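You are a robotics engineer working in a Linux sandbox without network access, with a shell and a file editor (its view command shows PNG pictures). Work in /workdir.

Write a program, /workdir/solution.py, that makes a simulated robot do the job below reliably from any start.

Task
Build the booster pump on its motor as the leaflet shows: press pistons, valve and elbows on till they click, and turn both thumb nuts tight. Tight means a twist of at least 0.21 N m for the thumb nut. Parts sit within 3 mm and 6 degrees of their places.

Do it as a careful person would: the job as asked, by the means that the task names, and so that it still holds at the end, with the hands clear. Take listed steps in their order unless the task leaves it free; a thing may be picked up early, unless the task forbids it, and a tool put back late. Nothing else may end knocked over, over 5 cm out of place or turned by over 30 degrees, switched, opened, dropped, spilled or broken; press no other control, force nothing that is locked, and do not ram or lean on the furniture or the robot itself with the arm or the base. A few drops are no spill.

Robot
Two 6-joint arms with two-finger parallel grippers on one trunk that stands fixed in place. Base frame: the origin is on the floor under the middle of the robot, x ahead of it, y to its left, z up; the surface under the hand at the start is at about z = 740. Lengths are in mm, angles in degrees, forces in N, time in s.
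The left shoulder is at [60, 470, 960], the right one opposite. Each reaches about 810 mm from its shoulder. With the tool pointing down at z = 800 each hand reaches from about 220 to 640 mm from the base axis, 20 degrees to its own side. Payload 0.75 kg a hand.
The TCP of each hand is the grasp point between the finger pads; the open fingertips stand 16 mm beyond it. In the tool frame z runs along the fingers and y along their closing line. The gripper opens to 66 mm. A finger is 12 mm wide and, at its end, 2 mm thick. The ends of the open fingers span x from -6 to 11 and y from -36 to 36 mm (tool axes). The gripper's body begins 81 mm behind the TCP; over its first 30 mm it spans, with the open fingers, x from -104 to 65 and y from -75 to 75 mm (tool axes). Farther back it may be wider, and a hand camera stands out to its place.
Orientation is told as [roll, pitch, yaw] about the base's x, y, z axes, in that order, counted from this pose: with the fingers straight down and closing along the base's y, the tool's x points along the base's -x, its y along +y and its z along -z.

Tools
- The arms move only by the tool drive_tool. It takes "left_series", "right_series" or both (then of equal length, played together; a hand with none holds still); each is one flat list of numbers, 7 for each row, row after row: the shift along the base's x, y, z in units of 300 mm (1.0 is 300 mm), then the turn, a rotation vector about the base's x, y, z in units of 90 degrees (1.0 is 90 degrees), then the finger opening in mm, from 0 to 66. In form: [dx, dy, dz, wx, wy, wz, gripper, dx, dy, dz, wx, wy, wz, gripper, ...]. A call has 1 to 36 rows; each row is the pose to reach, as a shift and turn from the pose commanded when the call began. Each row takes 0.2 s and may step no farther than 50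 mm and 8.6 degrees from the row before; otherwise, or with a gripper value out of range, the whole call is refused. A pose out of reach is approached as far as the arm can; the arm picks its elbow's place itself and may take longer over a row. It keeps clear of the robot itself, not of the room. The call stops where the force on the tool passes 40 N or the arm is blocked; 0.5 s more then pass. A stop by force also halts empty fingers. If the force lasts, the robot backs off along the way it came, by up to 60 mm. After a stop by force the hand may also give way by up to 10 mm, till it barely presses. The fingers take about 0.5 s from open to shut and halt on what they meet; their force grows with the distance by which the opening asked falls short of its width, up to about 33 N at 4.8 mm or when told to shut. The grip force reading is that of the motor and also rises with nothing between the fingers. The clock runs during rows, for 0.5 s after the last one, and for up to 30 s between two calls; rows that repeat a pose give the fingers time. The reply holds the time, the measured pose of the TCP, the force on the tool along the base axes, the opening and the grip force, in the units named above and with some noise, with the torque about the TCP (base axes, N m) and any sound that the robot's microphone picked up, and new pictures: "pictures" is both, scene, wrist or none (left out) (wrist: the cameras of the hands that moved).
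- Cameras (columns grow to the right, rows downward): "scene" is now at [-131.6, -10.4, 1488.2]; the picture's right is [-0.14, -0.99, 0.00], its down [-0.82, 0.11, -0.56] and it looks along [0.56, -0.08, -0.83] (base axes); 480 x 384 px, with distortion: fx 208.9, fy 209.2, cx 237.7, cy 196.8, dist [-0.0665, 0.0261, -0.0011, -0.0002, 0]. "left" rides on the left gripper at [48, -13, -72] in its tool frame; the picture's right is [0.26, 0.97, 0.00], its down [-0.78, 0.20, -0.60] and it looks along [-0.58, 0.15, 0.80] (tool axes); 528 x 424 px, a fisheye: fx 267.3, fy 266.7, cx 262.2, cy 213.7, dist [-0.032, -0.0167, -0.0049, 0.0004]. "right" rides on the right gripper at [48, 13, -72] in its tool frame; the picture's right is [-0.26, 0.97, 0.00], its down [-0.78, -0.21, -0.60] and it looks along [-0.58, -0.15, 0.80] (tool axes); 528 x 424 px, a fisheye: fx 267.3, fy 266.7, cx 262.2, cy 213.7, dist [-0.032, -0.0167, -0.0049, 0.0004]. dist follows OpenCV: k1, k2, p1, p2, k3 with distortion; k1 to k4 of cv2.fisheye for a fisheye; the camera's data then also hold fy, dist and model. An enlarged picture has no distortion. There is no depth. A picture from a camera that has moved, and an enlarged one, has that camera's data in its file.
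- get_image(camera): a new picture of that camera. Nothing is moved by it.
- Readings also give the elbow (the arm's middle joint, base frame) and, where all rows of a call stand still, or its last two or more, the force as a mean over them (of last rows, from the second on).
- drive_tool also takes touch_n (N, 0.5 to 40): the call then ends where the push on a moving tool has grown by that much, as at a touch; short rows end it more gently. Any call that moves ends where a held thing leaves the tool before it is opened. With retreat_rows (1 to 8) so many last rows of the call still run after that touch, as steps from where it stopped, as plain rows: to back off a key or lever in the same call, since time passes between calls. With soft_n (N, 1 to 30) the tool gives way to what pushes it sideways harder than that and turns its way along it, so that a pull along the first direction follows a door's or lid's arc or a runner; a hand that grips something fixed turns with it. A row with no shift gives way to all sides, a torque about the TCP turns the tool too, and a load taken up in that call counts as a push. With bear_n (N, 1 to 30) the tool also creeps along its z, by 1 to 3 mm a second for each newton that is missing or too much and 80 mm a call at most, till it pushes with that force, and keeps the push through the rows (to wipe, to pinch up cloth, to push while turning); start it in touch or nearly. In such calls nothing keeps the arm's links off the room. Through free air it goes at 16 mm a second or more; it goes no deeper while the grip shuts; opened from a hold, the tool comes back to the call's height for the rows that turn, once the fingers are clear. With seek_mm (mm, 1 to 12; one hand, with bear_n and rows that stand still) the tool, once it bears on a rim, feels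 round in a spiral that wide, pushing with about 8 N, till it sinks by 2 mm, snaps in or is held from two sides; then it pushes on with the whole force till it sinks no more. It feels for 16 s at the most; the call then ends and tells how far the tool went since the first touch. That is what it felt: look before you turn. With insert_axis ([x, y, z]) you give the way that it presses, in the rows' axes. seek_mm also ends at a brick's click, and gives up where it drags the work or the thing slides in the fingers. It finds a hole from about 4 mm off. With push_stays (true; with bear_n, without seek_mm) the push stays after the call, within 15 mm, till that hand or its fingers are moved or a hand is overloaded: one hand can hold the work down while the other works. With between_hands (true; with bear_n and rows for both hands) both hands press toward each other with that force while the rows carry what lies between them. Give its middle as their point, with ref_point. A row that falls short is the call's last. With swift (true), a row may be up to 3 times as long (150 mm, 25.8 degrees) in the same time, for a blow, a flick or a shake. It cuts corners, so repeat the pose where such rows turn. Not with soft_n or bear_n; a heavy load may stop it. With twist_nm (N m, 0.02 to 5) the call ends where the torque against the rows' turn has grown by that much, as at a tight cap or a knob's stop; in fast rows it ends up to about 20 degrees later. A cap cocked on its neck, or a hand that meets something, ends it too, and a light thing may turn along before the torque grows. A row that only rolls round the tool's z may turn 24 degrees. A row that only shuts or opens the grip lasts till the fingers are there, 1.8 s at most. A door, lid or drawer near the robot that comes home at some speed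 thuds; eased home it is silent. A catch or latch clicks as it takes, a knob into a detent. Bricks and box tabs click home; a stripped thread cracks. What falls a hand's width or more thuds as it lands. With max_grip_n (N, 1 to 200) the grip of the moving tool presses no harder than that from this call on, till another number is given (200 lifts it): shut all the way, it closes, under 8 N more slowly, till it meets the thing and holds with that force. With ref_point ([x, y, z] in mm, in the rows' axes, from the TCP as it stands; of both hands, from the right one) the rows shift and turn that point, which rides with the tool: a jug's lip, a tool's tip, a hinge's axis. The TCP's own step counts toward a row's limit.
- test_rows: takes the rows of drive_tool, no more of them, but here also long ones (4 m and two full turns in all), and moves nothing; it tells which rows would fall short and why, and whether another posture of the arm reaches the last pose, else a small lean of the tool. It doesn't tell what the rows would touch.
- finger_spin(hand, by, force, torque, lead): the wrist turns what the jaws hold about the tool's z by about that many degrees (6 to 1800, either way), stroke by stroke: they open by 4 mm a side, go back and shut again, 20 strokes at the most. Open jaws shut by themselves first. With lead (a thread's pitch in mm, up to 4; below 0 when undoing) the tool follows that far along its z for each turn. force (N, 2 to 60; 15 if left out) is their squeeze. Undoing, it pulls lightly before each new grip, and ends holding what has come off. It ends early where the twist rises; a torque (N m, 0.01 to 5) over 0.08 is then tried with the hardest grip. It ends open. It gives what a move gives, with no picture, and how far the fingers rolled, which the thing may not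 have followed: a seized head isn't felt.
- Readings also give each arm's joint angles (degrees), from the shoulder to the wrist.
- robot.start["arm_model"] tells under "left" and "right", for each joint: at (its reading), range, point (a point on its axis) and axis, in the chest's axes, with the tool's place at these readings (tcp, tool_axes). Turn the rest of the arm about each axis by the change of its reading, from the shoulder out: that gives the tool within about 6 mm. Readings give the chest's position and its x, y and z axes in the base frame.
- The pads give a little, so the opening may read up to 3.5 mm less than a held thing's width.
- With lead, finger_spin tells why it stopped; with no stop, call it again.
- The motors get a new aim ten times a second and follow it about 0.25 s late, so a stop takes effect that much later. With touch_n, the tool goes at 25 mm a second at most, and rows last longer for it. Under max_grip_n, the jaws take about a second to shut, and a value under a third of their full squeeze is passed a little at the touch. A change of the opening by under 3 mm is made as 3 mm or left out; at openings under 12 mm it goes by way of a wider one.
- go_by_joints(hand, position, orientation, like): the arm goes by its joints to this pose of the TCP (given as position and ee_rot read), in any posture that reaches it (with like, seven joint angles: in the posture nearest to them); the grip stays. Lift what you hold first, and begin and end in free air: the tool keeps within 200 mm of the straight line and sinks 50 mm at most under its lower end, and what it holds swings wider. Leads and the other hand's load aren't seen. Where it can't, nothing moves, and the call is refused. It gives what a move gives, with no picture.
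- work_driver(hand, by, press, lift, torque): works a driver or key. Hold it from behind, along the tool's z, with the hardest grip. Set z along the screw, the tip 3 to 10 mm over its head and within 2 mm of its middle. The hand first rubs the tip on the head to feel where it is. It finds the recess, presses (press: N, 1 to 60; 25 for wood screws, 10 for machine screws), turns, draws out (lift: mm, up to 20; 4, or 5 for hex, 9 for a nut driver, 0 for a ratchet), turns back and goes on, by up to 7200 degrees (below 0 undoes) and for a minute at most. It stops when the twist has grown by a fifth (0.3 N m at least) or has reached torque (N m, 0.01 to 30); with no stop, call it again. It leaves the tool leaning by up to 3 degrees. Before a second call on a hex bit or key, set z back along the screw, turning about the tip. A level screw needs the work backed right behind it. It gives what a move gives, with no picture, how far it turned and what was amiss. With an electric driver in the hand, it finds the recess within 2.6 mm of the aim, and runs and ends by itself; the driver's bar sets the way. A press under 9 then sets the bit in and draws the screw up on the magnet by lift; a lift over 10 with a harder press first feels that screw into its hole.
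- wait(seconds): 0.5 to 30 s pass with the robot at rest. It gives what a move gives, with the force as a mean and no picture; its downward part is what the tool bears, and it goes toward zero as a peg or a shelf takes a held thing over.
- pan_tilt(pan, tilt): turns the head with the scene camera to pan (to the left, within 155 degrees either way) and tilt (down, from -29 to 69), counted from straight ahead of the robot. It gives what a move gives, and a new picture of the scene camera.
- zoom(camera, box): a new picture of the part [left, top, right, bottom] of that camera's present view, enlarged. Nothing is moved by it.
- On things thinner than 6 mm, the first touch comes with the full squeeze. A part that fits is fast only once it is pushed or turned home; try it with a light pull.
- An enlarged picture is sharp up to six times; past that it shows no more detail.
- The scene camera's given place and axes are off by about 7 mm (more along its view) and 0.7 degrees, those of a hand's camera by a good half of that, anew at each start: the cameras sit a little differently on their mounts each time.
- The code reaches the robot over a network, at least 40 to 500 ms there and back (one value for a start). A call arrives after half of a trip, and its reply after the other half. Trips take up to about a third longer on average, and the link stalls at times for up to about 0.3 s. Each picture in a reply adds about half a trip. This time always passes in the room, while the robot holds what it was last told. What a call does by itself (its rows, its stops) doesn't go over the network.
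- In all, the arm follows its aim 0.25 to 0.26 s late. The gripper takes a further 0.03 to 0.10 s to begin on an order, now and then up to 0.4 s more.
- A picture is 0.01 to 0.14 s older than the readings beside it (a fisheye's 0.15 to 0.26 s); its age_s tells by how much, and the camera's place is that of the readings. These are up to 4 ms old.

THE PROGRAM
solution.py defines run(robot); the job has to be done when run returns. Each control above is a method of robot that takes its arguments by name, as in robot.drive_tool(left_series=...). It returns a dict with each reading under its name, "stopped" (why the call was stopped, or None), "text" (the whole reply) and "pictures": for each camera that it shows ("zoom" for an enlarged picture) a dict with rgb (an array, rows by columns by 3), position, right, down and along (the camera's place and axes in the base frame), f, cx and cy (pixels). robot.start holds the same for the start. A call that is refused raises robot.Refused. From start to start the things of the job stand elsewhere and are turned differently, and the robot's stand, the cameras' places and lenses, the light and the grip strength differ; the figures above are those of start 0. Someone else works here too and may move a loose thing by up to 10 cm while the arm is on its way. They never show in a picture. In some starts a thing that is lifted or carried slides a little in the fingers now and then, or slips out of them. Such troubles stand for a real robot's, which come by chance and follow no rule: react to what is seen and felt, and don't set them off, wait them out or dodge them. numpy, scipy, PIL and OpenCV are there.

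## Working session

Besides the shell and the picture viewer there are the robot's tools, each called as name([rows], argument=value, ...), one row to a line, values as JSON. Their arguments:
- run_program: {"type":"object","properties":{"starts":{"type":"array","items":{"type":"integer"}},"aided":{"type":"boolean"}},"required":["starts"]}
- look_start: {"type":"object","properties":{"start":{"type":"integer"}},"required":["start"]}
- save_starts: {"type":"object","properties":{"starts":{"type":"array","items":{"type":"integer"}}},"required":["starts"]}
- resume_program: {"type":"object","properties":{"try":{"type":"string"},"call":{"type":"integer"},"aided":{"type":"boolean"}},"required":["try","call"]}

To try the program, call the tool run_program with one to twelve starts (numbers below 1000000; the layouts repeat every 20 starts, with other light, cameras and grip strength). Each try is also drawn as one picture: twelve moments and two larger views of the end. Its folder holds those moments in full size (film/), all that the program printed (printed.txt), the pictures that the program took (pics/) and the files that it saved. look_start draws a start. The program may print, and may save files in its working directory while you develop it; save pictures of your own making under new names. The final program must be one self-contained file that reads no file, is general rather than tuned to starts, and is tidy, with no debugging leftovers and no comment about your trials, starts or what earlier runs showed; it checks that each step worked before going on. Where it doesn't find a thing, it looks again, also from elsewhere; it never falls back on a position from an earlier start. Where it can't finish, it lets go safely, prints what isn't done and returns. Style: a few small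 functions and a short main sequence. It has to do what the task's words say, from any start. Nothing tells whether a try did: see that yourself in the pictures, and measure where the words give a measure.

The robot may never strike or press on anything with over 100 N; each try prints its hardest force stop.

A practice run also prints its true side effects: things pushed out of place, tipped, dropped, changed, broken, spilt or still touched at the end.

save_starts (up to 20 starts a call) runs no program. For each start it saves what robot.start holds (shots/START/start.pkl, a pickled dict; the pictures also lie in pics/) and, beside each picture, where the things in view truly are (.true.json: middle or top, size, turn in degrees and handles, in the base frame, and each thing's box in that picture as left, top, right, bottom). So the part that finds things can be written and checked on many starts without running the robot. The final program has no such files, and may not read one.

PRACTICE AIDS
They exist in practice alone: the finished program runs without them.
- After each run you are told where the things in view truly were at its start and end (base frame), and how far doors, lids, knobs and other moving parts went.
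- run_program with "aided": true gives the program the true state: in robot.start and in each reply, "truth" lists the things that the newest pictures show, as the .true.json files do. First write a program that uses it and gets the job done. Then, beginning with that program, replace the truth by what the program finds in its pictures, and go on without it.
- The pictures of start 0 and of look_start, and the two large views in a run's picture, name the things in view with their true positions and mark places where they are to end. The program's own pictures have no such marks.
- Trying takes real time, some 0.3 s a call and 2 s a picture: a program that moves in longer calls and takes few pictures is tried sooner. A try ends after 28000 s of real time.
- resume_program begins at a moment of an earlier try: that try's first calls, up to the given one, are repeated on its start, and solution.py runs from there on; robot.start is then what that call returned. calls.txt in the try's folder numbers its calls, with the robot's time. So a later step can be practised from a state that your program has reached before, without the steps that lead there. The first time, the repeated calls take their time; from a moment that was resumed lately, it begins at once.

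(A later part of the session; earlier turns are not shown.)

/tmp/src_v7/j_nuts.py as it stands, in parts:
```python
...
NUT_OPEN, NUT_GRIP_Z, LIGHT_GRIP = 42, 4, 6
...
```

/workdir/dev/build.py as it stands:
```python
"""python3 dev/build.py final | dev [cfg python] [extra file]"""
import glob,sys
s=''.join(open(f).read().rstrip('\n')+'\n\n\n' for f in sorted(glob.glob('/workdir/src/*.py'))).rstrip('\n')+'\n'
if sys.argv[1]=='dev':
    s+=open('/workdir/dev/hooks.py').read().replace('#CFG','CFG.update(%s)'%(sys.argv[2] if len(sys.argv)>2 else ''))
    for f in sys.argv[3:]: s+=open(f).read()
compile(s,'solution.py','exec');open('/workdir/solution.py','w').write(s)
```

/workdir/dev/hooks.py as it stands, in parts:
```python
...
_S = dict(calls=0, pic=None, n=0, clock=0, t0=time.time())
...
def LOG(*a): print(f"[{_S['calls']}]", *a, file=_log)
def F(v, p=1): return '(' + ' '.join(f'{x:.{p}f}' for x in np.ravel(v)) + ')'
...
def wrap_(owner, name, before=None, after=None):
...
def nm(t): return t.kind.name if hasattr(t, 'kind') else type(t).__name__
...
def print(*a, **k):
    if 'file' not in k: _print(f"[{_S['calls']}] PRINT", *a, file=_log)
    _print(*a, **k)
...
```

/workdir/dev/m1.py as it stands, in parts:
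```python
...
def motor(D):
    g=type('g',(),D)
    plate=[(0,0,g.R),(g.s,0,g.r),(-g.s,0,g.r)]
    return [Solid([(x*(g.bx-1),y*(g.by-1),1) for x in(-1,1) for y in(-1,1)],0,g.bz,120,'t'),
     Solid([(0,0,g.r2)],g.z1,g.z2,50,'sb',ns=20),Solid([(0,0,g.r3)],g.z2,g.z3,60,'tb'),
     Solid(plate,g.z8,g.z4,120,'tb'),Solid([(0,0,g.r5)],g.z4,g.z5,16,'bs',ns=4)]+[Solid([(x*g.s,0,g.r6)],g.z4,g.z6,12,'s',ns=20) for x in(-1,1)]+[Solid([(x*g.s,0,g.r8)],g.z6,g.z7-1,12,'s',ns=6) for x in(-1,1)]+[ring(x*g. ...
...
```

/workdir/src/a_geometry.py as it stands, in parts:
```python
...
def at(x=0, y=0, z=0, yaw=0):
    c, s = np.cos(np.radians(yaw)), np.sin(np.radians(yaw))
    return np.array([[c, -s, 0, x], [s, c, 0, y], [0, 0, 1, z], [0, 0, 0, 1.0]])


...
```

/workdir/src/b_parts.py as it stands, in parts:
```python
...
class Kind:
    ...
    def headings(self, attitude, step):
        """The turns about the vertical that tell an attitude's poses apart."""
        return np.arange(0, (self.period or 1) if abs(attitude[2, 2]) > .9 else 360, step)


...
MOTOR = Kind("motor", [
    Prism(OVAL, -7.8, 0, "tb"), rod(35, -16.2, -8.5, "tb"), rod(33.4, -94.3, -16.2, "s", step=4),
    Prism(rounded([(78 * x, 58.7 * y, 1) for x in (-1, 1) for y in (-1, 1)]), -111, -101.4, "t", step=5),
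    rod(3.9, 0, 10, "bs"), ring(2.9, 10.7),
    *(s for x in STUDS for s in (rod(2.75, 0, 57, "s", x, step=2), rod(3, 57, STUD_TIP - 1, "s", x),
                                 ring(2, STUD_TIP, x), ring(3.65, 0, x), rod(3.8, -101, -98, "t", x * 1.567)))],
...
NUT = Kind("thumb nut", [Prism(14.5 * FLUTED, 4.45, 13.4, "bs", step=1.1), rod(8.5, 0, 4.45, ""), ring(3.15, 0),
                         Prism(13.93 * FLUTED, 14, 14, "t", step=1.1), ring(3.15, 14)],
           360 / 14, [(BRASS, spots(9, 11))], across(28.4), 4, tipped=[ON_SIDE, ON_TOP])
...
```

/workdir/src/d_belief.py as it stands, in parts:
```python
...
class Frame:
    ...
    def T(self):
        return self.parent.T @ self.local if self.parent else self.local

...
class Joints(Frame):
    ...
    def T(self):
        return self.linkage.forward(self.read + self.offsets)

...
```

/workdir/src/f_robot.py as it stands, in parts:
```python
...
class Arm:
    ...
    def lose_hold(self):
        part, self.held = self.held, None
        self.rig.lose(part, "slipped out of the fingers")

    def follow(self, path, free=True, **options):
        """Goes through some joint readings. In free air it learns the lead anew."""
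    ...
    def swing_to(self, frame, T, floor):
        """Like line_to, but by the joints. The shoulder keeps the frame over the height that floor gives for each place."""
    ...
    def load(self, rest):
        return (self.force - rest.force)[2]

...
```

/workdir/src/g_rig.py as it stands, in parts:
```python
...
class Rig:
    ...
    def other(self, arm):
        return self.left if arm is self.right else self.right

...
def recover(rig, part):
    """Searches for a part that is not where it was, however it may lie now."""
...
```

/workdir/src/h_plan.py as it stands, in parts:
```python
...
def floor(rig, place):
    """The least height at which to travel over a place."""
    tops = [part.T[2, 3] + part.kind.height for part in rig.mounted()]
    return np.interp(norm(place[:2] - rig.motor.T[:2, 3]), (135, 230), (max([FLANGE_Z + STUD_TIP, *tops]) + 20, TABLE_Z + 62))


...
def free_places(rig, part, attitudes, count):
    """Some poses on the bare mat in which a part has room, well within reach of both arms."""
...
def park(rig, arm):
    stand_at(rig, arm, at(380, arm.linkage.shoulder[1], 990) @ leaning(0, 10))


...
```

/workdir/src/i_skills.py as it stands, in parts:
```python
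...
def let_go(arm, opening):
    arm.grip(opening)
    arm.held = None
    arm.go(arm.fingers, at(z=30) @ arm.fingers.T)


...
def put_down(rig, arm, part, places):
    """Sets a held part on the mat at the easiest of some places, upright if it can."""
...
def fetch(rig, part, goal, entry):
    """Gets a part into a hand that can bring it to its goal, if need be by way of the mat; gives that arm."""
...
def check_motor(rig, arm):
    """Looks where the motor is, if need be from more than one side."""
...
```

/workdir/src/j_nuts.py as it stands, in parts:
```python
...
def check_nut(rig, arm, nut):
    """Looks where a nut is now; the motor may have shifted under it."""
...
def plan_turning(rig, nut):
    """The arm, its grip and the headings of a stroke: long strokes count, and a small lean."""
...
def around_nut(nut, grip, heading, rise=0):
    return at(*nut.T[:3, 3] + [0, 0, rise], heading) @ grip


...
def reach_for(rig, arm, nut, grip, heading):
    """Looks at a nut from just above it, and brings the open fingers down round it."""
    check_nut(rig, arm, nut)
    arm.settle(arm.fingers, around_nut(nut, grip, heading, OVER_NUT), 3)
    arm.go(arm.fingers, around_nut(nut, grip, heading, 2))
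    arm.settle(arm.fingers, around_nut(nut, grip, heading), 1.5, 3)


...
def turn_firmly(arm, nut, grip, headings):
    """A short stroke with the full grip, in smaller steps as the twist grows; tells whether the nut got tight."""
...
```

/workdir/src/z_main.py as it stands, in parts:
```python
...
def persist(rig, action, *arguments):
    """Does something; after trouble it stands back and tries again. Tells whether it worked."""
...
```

View /tmp/m.png

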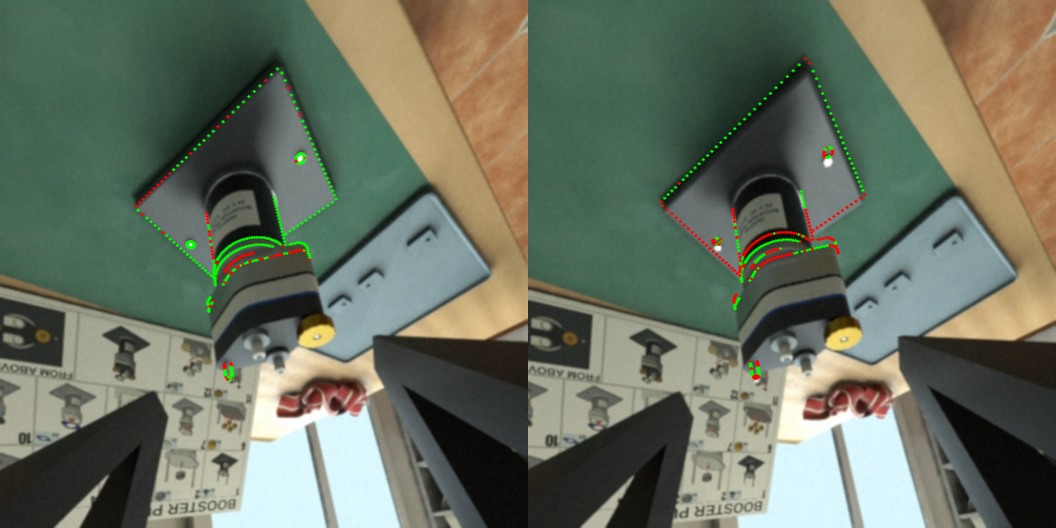

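```bash
cd /workdir; cat > dev/x2.py <<'E'

# ---- mixed wave: drop experiment in some layouts, re-tightening test in the others
DROP_AT = [(419, 19), (448, -82)]
_X = dict(drop=False, done=collections.Counter(), rnd=np.random.default_rng(5), loose=False, armed=False)
def pre(rig):
    _X['drop'] = any(norm(rig.motor.T[:2, 3] - p) < 15 for p in DROP_AT); _X['rnd'] = np.random.default_rng(int(abs(rig.motor.T[1, 3])))
    LOG('DROP MODE', _X['drop'])
def truth_of(kind):
    return [(t['centre'], t.get('size'), t.get('yaw'), {k: v for k, v in t.items() if k not in ('name', 'centre', 'size', 'yaw', 'box')}) for t in _S.get('truth', []) if kind.name in t['name']]
wrap_(G, 'examine', after=lambda r, b, rig, part, spot: LOG('TRUTH', truth_of(part.kind)))
_travel = travel
def travel(rig, arm, frame, T, opening=66):
    if not (_X['armed'] and frame is arm.held): return _travel(rig, arm, frame, T, opening)
    _X['armed'] = False
    path = arm.swing_to(frame, at(z=max(floor(rig, T[:3, 3]) - T[2, 3], 0)) @ T, functools.partial(floor, rig))
    k = int(_X['rnd'].uniform(0, .4) * len(path)) + 1
    _S.pop('aim', None)
    arm.follow(path[:k]); LOG('DROPPING', nm(frame), F(frame.T[:3, 3], 0)); arm.opening = min(arm.width + 14, 66); arm.follow(path[k:k + 3]); arm.lose_hold()
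_do_step = do_step
def loose_test(rig, part, goal, entry):
    if part in rig.lost: recover(rig, part)
    arm = fetch(rig, part, goal, entry)
    if _X['armed']: travel(rig, arm, part, at(z=entry + 26) @ goal)
    put_down(rig, arm, part, free_places(rig, part, part.kind.attitudes, 8))
def do_step(rig, kind, on, seat, entry):
    if not _X['drop']:
        ok = _do_step(rig, kind, on, seat, entry)
        if ok and kind is NUT and seat[0, 3] > 0: persist(rig, retighten)
        return ok
    _X['armed'] = True
    part = next(part for part in rig.parts + rig.lost if part.kind is kind and part.parent is None and not hasattr(part, 'had')); part.had = 1
    support = next(part for part in rig.parts + rig.lost if part.kind is on)
    if _X['loose']: persist(rig, loose_test, part, (support.T if on is MOTOR else rig.motor.T @ at(z=30)) @ seat, entry)
    elif not persist(rig, mount, part, support, seat, entry): _X['loose'] = True; print('LOOSE from', kind.name)
    return True
def retighten(rig):
    LOG('RETIGHTEN')
    nut = next(p for p in rig.parts if p.kind is NUT and p.local[0, 3] < 0)
    check_motor(rig, rig.left); arm, grip, headings = plan_turning(rig, nut); park(rig, rig.other(arm))
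    travel(rig, arm, arm.fingers, around_nut(nut, grip, headings[0], 22), NUT_OPEN)
    reach_for(rig, arm, nut, grip, headings[0]); turn_firmly(arm, nut, grip, headings); let_go(arm, NUT_OPEN); check_nut(rig, arm, nut)
E
cp -r src /tmp/src_v8; python3 dev/build.py dev "" dev/x2.py; python3 - <<'E'
import json
print(json.load(open('/workdir/shots/1/pics/000_scene.true.json'))['things'][0])
E
```

```text
{'name': 'pump motor', 'centre': [419.0, 19.0, 832.0], 'size': [160.0, 120.0, 185.0], 'yaw': 150.0, 'tilt': 0, 'foot_top_z': [740.0, 925.0], 'box': [194, 211, 233, 264]}
```

run_program(starts=[86,95,81,93], aided=true)

```text
start 86: the program ran to its end; ended at 2266 s after 1544 calls; force stops 0; side effects: none; picture: runs/041_start86/film.png
truly, at the start (base frame, mm): pump motor middle [512.0, -41.0, 832.0], turned -44.0 degrees; cam bearing middle [493.0, -260.0, 750.0], turned 1.0 degrees; wobble plate middle [632.0, -296.0, 752.0], turned 1.0 degrees; drive housing middle [479.0, 332.0, 754.0], turned 2.0 degrees; diaphragm middle [483.0, 228.0, 756.0], turned 2.0 degrees; valve plate middle [605.0, 337.0, 754.0], turned 2.0 degrees; head gasket middle [609.0, 233.0, 753.0], turned 2.0 degrees; pump head middle [601.0, -223.0, 762.0], turned 1.0 degrees; piston middle [443.0, -209.0, 749.0], turned -89.0 degrees; piston middle [443.0, -261.0, 749.0], turned -89.0 degrees; piston middle [444.0, -313.0, 749.0], turned -89.0 degrees; piston middle [445.0, -365.0, 749.0], turned -89.0 degrees; outlet valve middle [493.0, -208.0, 750.0], turned -89.0 degrees; thumb nut middle [494.0, -312.0, 751.0], turned 91.0 degrees; pump elbow middle [557.0, -302.0, 761.0], turned -89.0 degrees; thumb nut middle [495.0, -364.0, 751.0], turned 91.0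 degrees
truly, at the end (base frame, mm): pump motor middle [513.0, -41.0, 832.0], turned -44.0 degrees; drive housing middle [513.0, -40.0, 862.0], turned 136.0 degrees; diaphragm middle [513.0, -40.0, 876.0], turned -44.0 degrees; valve plate middle [513.0, -40.0, 885.0], turned -44.0 degrees; head gasket middle [513.0, -40.0, 892.0], turned -44.0 degrees; pump head middle [513.0, -40.0, 911.0], turned 136.0 degrees; piston middle [513.0, -25.0, 880.0], turned 108.0 degrees; piston middle [529.0, -40.0, 880.0], turned 167.0 degrees; piston middle [498.0, -41.0, 880.0], turned -123.0 degrees; piston middle [514.0, -56.0, 880.0], turned -118.0 degrees; thumb nut middle [482.0, -12.0, 918.0], turned 34.0 degrees; pump elbow middle [531.0, -34.0, 934.0], turned -44.0 degrees; thumb nut middle [543.0, -70.0, 918.0], turned 32.0 degrees; pump elbow middle [508.0, -59.0, 934.0], turned -44.0 degrees; pump plate tray middle [538.0, 284.0, 748.0], turned -88.0 degrees; pump fittings tray middle [539.0, -286.0, 748.0], turned -89.0 degrees
Trouble: the head gasket slipped out of the fingers.
Trouble: the head gasket sits too far askew in the fingers.
Trouble: the head gasket sits too far askew in the fingers.
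Trouble: the pump head is not where it was.
Trouble: the thumb nut is not where it was.
Trouble: the right arm was stopped.

start 95: the program ran to its end; ended at 1763 s after 1295 calls; force stops 2, the hardest at 42 N; side effects: none; picture: runs/041_start95/film.png
truly, at the start (base frame, mm): pump motor middle [541.0, -32.0, 832.0], turned -151.0 degrees; cam bearing middle [511.0, -303.0, 750.0], turned 4.0 degrees; wobble plate middle [652.0, -332.0, 752.0], turned 4.0 degrees; drive housing middle [489.0, 296.0, 754.0], turned -6.0 degrees; diaphragm middle [477.0, 193.0, 756.0], turned -6.0 degrees; valve plate middle [614.0, 282.0, 754.0], turned -6.0 degrees; head gasket middle [602.0, 179.0, 753.0], turned -6.0 degrees; pump head middle [617.0, -260.0, 762.0], turned 4.0 degrees; piston middle [458.0, -255.0, 749.0], turned -86.0 degrees; piston middle [461.0, -307.0, 749.0], turned -86.0 degrees; piston middle [465.0, -358.0, 749.0], turned -86.0 degrees; piston middle [468.0, -410.0, 749.0], turned -86.0 degrees; outlet valve middle [508.0, -251.0, 750.0], turned -86.0 degrees; thumb nut middle [515.0, -355.0, 751.0], turned 94.0 degrees; pump elbow middle [577.0, -342.0, 761.0], turned -86.0 degrees; thumb nut middle [518.0, -407.0, 751.0], turned 94.0 degrees
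truly, at the end (base frame, mm): pump motor middle [540.0, -33.0, 832.0], turned -151.0 degrees; wobble plate middle [540.0, -33.0, 864.0], turned 29.0 degrees; drive housing middle [540.0, -33.0, 862.0], turned -151.0 degrees; diaphragm middle [540.0, -33.0, 876.0], turned 29.0 degrees; valve plate middle [540.0, -33.0, 885.0], turned -151.0 degrees; head gasket middle [544.0, -21.0, 895.0], turned 56.0 degrees; pump head middle [539.0, -33.0, 914.0], turned 28.0 degrees; piston middle [545.0, -18.0, 880.0], turned 3.0 degrees; piston middle [536.0, -48.0, 880.0], turned -149.0 degrees; piston middle [555.0, -37.0, 880.0], turned 17.0 degrees; piston middle [525.0, -28.0, 880.0], turned -117.0 degrees; thumb nut middle [564.0, 7.0, 910.0], turned 79.0 degrees; pump elbow middle [577.0, -342.0, 761.0], turned -86.0 degrees; thumb nut middle [503.0, -53.0, 918.0], turned -2.0 degrees; pump elbow middle [611.0, -398.0, 761.0], turned -86.0 degrees; pump fittings tray middle [561.0, -326.0, 748.0], turned -86.0 degrees
Trouble: the head gasket slipped out of the fingers.
Trouble: the pump head does not go home.
Trouble: the right arm was stopped.
Trouble: the thumb nut is not where it was.
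Trouble: the right arm was stopped.
Trouble: the thumb nut is not where it was.
Trouble: the thumb nut is not where it was.
Trouble: the thumb nut is not where it was.
Trouble: the thumb nut is not where it was.
FAILED at step 13 thumb nut

start 81: the program ran to its end; ended at 3329 s after 2397 calls; force stops 1, the hardest at 44 N; side effects: bp piston1 on the floor; bp elbow0 is still touched; picture: runs/041_start81/film.png
truly, at the start (base frame, mm): pump motor middle [419.0, 19.0, 832.0], turned 150.0 degrees; cam bearing middle [360.0, -257.0, 750.0], turned -4.0 degrees; wobble plate middle [496.0, -304.0, 752.0], turned -4.0 degrees; drive housing middle [342.0, 333.0, 754.0], turned -10.0 degrees; diaphragm middle [323.0, 230.0, 756.0], turned -10.0 degrees; valve plate middle [466.0, 310.0, 754.0], turned -10.0 degrees; head gasket middle [447.0, 208.0, 753.0], turned -10.0 degrees; pump head middle [470.0, -228.0, 762.0], turned -4.0 degrees; piston middle [314.0, -202.0, 749.0], turned -94.0 degrees; piston middle [310.0, -254.0, 749.0], turned -94.0 degrees; piston middle [307.0, -306.0, 749.0], turned -94.0 degrees; piston middle [304.0, -358.0, 749.0], turned -94.0 degrees; outlet valve middle [364.0, -205.0, 750.0], turned -94.0 degrees; thumb nut middle [357.0, -309.0, 751.0], turned 86.0 degrees; pump elbow middle [420.0, -304.0, 761.0], turned -94.0 degrees; thumb nut middle [354.0, -361.0, 751.0], turned 86.0 degrees
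truly, at the end (base frame, mm): pump motor middle [419.0, 19.0, 832.0], turned 150.0 degrees; cam bearing middle [392.0, -242.0, 750.0], turned 55.0 degrees; wobble plate middle [481.0, -112.0, 748.0], turned -90.0 degrees; drive housing middle [560.0, 106.0, 750.0], turned 120.0 degrees; diaphragm middle [332.0, -85.0, 744.0], turned 29.0 degrees; valve plate middle [558.0, 201.0, 750.0], turned -59.0 degrees; head gasket middle [331.0, 107.0, 741.0], turned 30.0 degrees; pump head middle [368.0, -358.0, 770.0], turned 68.0 degrees; piston middle [496.0, -89.0, 747.0], turned 49.0 degrees; piston middle [-55.0, -258.0, 5.0], turned 171.0 degrees; piston middle [405.0, -85.0, 745.0], turned -24.0 degrees; outlet valve middle [536.0, -11.0, 748.0], turned 107.0 degrees; thumb nut middle [429.0, -209.0, 751.0], turned 152.0 degrees; pump elbow middle [542.0, -196.0, 768.0], turned 90.0 degrees; thumb nut middle [355.0, -357.0, 751.0], turned 86.0 degrees; pump elbow middle [434.0, -269.0, 754.0], turned 161.0 degrees
t is not to be seen.
Trouble: the thumb nut is not to be seen.
Trouble: the thumb nut slipped out of the fingers.
Trouble: there is no way to grip the thumb nut.
Trouble: there is no way to grip the thumb nut.
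Trouble: there is no way to grip the thumb nut.
Trouble: there is no way to grip the thumb nut.
Trouble: the elbow slipped out of the fingers.
Trouble: the elbow does not reach the mat.
Trouble: the elbow does not reach the mat.
Trouble: the elbow does not reach the mat.
Trouble: the elbow does not reach the mat.
Trouble: the elbow does not reach the mat.
Trouble: the elbow does not reach the mat.
Trouble: the elbow does not reach the mat.
Trouble: the elbow does not reach the mat.
Trouble: the elbow does not reach the mat.
Trouble: the elbow does not reach the mat.
Trouble: the elbow does not reach the mat.
Trouble: the elbow does not reach the mat.
Trouble: the elbow does not reach the mat.
Trouble: the elbow does not reach the mat.
Trouble: the elbow does not reach the mat.
Trouble: the elbow does not reach the mat.
Trouble: the elbow does not reach the mat.
Trouble: the elbow does not reach the mat.
Trouble: the elbow does not reach the mat.
Trouble: the right arm was stopped.
Trouble: the elbow slipped out of the fingers.
Trouble: the elbow does not reach the mat.
Trouble: the elbow does not reach the mat.
Trouble: the elbow does not reach the mat.
Trouble: the elbow does not reach the mat.
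Trouble: the elbow does not reach the mat.
Trouble: the elbow does not reach the mat.
Trouble: the elbow does not reach the mat.
Trouble: the elbow does not reach the mat.
Trouble: the elbow does not reach the mat.
Trouble: the elbow does not reach the mat.
Trouble: the elbow does not reach the mat.
Trouble: the elbow does not reach the mat.
Trouble: the elbow does not reach the mat.
Trouble: the elbow does not reach the mat.
Trouble: the elbow does not reach the mat.
Trouble: the elbow does not reach the mat.
Trouble: the elbow does not reach the mat.
Trouble: the elbow does not reach the mat.
Trouble: the elbow does not reach the mat.
Trouble: the elbow does not reach the mat.
Trouble: the elbow does not reach the mat.
Trouble: the elbow does not reach the mat.
Trouble: the elbow does not reach the mat.
Trouble: the elbow does not reach the mat.
Trouble: the elbow does not reach the mat.
Trouble: the elbow does not reach the mat.
Trouble: the elbow does not reach the mat.
Trouble: the elbow does not reach the mat.
Trouble: the elbow does not reach the mat.

start 93: the program ran to its end; ended at 1796 s after 1130 calls; force stops 0; side effects: none; picture: runs/041_start93/film.png
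truly, at the start (base frame, mm): pump motor middle [448.0, -82.0, 832.0], turned -14.0 degrees; cam bearing middle [459.0, -359.0, 750.0], turned 1.0 degrees; wobble plate middle [598.0, -395.0, 752.0], turned 1.0 degrees; drive housing middle [426.0, 222.0, 754.0], turned 7.0 degrees; diaphragm middle [438.0, 119.0, 756.0], turned 7.0 degrees; valve plate middle [551.0, 237.0, 754.0], turned 7.0 degrees; head gasket middle [563.0, 134.0, 753.0], turned 7.0 degrees; pump head middle [567.0, -322.0, 762.0], turned 1.0 degrees; piston middle [409.0, -307.0, 749.0], turned -89.0 degrees; piston middle [409.0, -359.0, 749.0], turned -89.0 degrees; piston middle [410.0, -411.0, 749.0], turned -89.0 degrees; piston middle [411.0, -463.0, 749.0], turned -89.0 degrees; outlet valve middle [459.0, -307.0, 750.0], turned -89.0 degrees; thumb nut middle [460.0, -411.0, 751.0], turned 91.0 degrees; pump elbow middle [523.0, -401.0, 761.0], turned -89.0 degrees; thumb nut middle [461.0, -463.0, 751.0], turned 91.0 degrees
truly, at the end (base frame, mm): pump motor middle [448.0, -82.0, 832.0], turned -14.0 degrees; cam bearing middle [604.0, -215.0, 746.0], turned -162.0 degrees; wobble plate middle [387.0, -185.0, 748.0], turned 0.0 degrees; drive housing middle [596.0, 34.0, 750.0], turned -31.0 degrees; diaphragm middle [421.0, 43.0, 752.0], turned -61.0 degrees; valve plate middle [555.0, 244.0, 754.0], turned 6.0 degrees; head gasket middle [566.0, 141.0, 753.0], turned 6.0 degrees; pump head middle [567.0, -322.0, 762.0], turned 1.0 degrees; piston middle [409.0, -307.0, 749.0], turned -89.0 degrees; piston middle [409.0, -359.0, 749.0], turned -89.0 degrees; piston middle [410.0, -411.0, 749.0], turned -89.0 degrees; piston middle [411.0, -463.0, 749.0], turned -89.0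 degrees; outlet valve middle [459.0, -307.0, 750.0], turned -89.0 degrees; thumb nut middle [460.0, -411.0, 751.0], turned 91.0 degrees; pump elbow middle [523.0, -401.0, 761.0], turned -89.0 degrees; thumb nut middle [461.0, -463.0, 751.0], turned 91.0 degrees
rm was stopped.
Trouble: the right arm was stopped.
Trouble: the right arm was stopped.
Trouble: the right arm was stopped.
Trouble: the right arm was stopped.
Trouble: the right arm was stopped.
Trouble: the right arm was stopped.
Trouble: the right arm was stopped.
Trouble: the right arm was stopped.
Trouble: the right arm was stopped.
Trouble: the right arm was stopped.
Trouble: the right arm was stopped.
Trouble: the right arm was stopped.
Trouble: the right arm was stopped.
Trouble: the right arm was stopped.
Trouble: the right arm was stopped.
Trouble: the right arm was stopped.
Trouble: the right arm was stopped.
Trouble: the right arm was stopped.
Trouble: the right arm was stopped.
Trouble: the right arm was stopped.
Trouble: the right arm was stopped.
Trouble: the right arm was stopped.
Trouble: the right arm was stopped.
Trouble: the right arm was stopped.
Trouble: the right arm was stopped.
Trouble: the right arm was stopped.
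Trouble: the right arm was stopped.
Trouble: the right arm was stopped.
Trouble: the right arm was stopped.
Trouble: the right arm was stopped.
Trouble: the right arm was stopped.
Trouble: the right arm was stopped.
Trouble: the right arm was stopped.
Trouble: the right arm was stopped.
Trouble: the right arm was stopped.
Trouble: the right arm was stopped.
Trouble: the right arm was stopped.
Trouble: the right arm was stopped.
Trouble: the right arm was stopped.
Trouble: the right arm was stopped.
Trouble: the right arm was stopped.
Trouble: the right arm was stopped.
Trouble: the right arm was stopped.
Trouble: the right arm was stopped.
Trouble: the right arm was stopped.
Trouble: the right arm was stopped.
Trouble: the right arm was stopped.
Trouble: the right arm was stopped.
Trouble: the right arm was stopped.
Trouble: the right arm was stopped.
Trouble: the right arm was stopped.
Trouble: the right arm was stopped.
Trouble: the right arm was stopped.
Trouble: the right arm was stopped.
Trouble: the right arm was stopped.
Trouble: the right arm was stopped.
Trouble: the right arm was stopped.
Trouble: the right arm was stopped.
Trouble: the right arm was stopped.
Trouble: the right arm was stopped.
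Trouble: the right arm was stopped.
Trouble: the right arm was stopped.
Trouble: the right arm was stopped.
Trouble: the right arm was stopped.
Trouble: the right arm was stopped.
Trouble: the right arm was stopped.
Trouble: the right arm was stopped.
Trouble: the right arm was stopped.
Trouble: the right arm was stopped.
```

```bash
cd /workdir; for r in 86 95; do echo "#### $r"; grep -E "==== step|PRINT|STOPPED|FIRM|DRAG|EXAMINE|search|plan|GUIDED False|RETIGHTEN|KEY|felt False" runs/041_start$r/log.txt | grep -v "heard snap" | cut -c1-170; done; grep "real" runs/041_start*/log.txt | awk -F: '{a[$1]=$2} END{for(k in a)print k,a[k]}'
```

```text
#### 86
[29] ==== step 0 cam bearing t85
[29] plan right cam bearing w24 lean 35 heading -90 world lean 35  1s
[69] ==== step 1 wobble plate t139
[69] plan right wobble plate w41 lean 35 heading -60 world lean 35  0s
[103] ==== step 2 drive housing t182
[103] plan left drive housing w56 lean 40 heading 180 world lean 40  0s
[151] ==== step 3 diaphragm t246
[151] plan left diaphragm w5.6 lean 45 heading 15 world lean 45  1s
[197] felt False
[199] ==== step 4 piston t300
[199] plan right piston w14 lean 30 heading 120 world lean 30  1s
[240] ==== step 5 piston t354
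[240] plan right piston w14 lean 20 heading 60 world lean 20  1s
[279] ==== step 6 piston t402
[279] plan right piston w14 lean 45 heading 150 world lean 45  1s
[331] ==== step 7 piston t476
[331] plan right piston w14 lean 25 heading 75 world lean 25  1s
[371] ==== step 8 valve plate t528
[371] plan left valve plate w56 lean 40 heading -166 world lean 40  0s
[420] ==== step 9 outlet valve t584
[420] plan right outlet valve w12.9 lean 20 heading 15 world lean 20  1s
[469] ==== step 10 head gasket t649
[469] plan left head gasket w6.2 lean 45 heading 21 world lean 45  0s
[482] STOPPED stopped in row 1 (left hand): the held thing left the tool; the commanded pose is now the measured one
[482] PRINT Trouble: the head gasket slipped out of the fingers.
[494]   search p494 head gasket tilt 0 0.85/0.97(614 224 742) 0.84/0.96(611 224 744)
[496]   search p496 head gasket tilt 0 0.56/0.90(607 221 751) 0.56/0.89(607 221 751)
[498] EXAMINE True head gasket (614 224 743) (607.6 221.3 751.0) tilt 15
[498] plan left head gasket w6.2 lean 40 heading -14 world lean 43  0s
[515] PRINT Trouble: the head gasket sits too far askew in the fingers.
[535] plan left head gasket w6.2 lean 40 heading -14 world lean 40  1s
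[552] PRINT Trouble: the head gasket sits too far askew in the fingers.
[571] plan left head gasket w6.2 lean 40 heading -14 world lean 40  0s
[615] felt False
[617] ==== step 11 pump head t863
[617] plan right pump head w56 lean 15 heading -14 world lean 15 via (442 -127 740) tilt 0 4s
[643] plan left pump head w56 lean 45 heading -159 world lean 45  1s
[650] PRINT Trouble: the pump head is not where it was.
[663]   search p663 pump head tilt 0 0.78/0.88(443 -128 744) 0.78/0.88(443 -128 744)
[666]   search p666 pump head tilt 0 0.66/0.87(444 -127 744) 0.32/0.42(449 -121 741)
[669] EXAMINE True pump head (443 -125 762) (443.3 -126.7 743.9) tilt 7
[669] plan left pump head w56 lean 40 heading -159 world lean 44  1s
[718] ==== step 12 thumb nut t1032
[718] plan right thumb nut w28.4 lean 25 heading 51 world lean 25  0s
[808] STOPPED stopped in row 7 (right hand): the held thing left the tool; the commanded pose is now the measured one
[862] STOPPED stopped in row 9 (right hand): the held thing left the tool; the commanded pose is now the measured one
[875] STOPPED stopped in row 10 (right hand): the held thing left the tool; the commanded pose is now the measured one
[928] PRINT Trouble: the thumb nut is not where it was.
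[930] KEY right hand out of reach, approached as far as the arm can row 1 (row 1: the arm is stretched; short by 9.0 mm and 0.0 degrees)
[930] PRINT Trouble: the right arm was stopped.
[956] DRAG
[978] FIRM False 0.09
[1003] FIRM False 0.1
[1026] FIRM False 0.05
[1048] FIRM False 0.08
[1071] FIRM False 0.07
[1095] FIRM True 0.44
[1097] ==== step 13 thumb nut t1606
[1097] plan right thumb nut w28.4 lean 25 heading 51 world lean 25  1s
[1333] DRAG
[1355] FIRM False 0.1
[1377] FIRM False 0.08
[1399] FIRM False 0.1
[1420] FIRM False 0.11
[1439] FIRM True 0.39
[1441] RETIGHTEN
[1454] FIRM True 0.47
[1457] ==== step 14 elbow t2151
[1457] plan right elbow w38.1 lean 30 heading 90 world lean 30  0s
[1501] ==== step 15 elbow t2205
[1501] plan right elbow w38.1 lean 25 heading 90 world lean 25  0s
#### 95
[29] ==== step 0 cam bearing t82
[29] plan right cam bearing w24 lean 25 heading -15 world lean 25  1s
[65] ==== step 1 wobble plate t125
[65] plan right wobble plate w41 lean 25 heading 15 world lean 25  1s
[99] GUIDED False wobble plate (1.2 -0.0 -1.0 -0.4 0.3 -0.2)
[126] ==== step 2 drive housing t188
[126] plan left drive housing w56 lean 10 heading 180 world lean 10 via (455 56 740) tilt 0 3s
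[153] plan right drive housing w56 lean 30 heading 0 world lean 30  0s
[203] ==== step 3 diaphragm t298
[203] plan left diaphragm w5.6 lean 45 heading 90 world lean 45  1s
[239] felt False
[241] ==== step 4 piston t343
[241] plan right piston w14 lean 25 heading 75 world lean 25  1s
[286] ==== step 5 piston t395
[286] plan right piston w14 lean 25 heading 75 world lean 25  1s
[328] ==== step 6 piston t443
[328] plan right piston w14 lean 30 heading -75 world lean 30  1s
[366] ==== step 7 piston t490
[366] plan right piston w14 lean 30 heading -60 world lean 30  1s
[406] ==== step 8 valve plate t535
[406] plan left valve plate w56 lean 10 heading 180 world lean 10 via (455 55 740) tilt 0 4s
[437] plan right valve plate w56 lean 30 heading 0 world lean 30  0s
[484] ==== step 9 outlet valve t648
[484] plan right outlet valve w12.9 lean 30 heading -15 world lean 30  1s
[521] ==== step 10 head gasket t689
[521] plan left head gasket w6.2 lean 15 heading 173 world lean 15 via (455 55 740) tilt 0 7s
[543] plan right head gasket w6.2 lean 30 heading -173 world lean 30  1s
[574] STOPPED stopped in row 2 (right hand): the held thing left the tool; the commanded pose is now the measured one
[574] PRINT Trouble: the head gasket slipped out of the fingers.
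[586] ==== step 11 pump head t806
[586] plan right pump head w56 lean 30 heading 7 world lean 30  0s
[627] felt False
[716] STOPPED stopped in row 1 (right hand): the force on the tool passed its limit at 41 N (the readings are from after the stop); the commanded pose is now the measured
[720] PRINT Trouble: the pump head does not go home.
[724] KEY right hand out of reach, approached as far as the arm can row 6 (row 6: the arm is stretched; short by 4.0 mm and 0.0 degrees)
[724] PRINT Trouble: the right arm was stopped.
[744] STOPPED stopped in row 1 (right hand): the force on the tool passed its limit at 42 N (the readings are from after the stop); the commanded pose is now the measured
[794] ==== step 12 thumb nut t1029
[794] plan right thumb nut w28.4 lean 20 heading 26 world lean 20  1s
[899] FIRM False 0.07
[925] FIRM False 0.06
[966] FIRM False 0.05
[1051] STOPPED stopped in row 9 (right hand): the held thing left the tool; the commanded pose is now the measured one
[1080] STOPPED stopped in row 9 (right hand): the held thing left the tool; the commanded pose is now the measured one
[1151] DRAG
[1187] FIRM True 0.42
[1189] ==== step 13 thumb nut t1565
[1189] plan right thumb nut w28.4 lean 45 heading -103 world lean 45  0s
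[1243] PRINT Trouble: the thumb nut is not where it was.
[1245] KEY right hand out of reach, approached as far as the arm can row 2 (row 2: the arm is stretched; short by 4.0 mm and 0.0 degrees)
[1245] PRINT Trouble: the right arm was stopped.
[1255] PRINT Trouble: the thumb nut is not where it was.
[1267] PRINT Trouble: the thumb nut is not where it was.
[1279] PRINT Trouble: the thumb nut is not where it was.
[1291] PRINT Trouble: the thumb nut is not where it was.
[1295] PRINT FAILED at step 13 thumb nut
runs/041_start95/log.txt [1189] ==== checkpoint 13 real 4152s
runs/041_start81/log.txt [2344] ==== checkpoint 16 real 4560s
runs/041_start86/log.txt [1540] ==== checkpoint 16 real 5663s
runs/041_start93/log.txt [1120] ==== checkpoint 16 real 1846s
```

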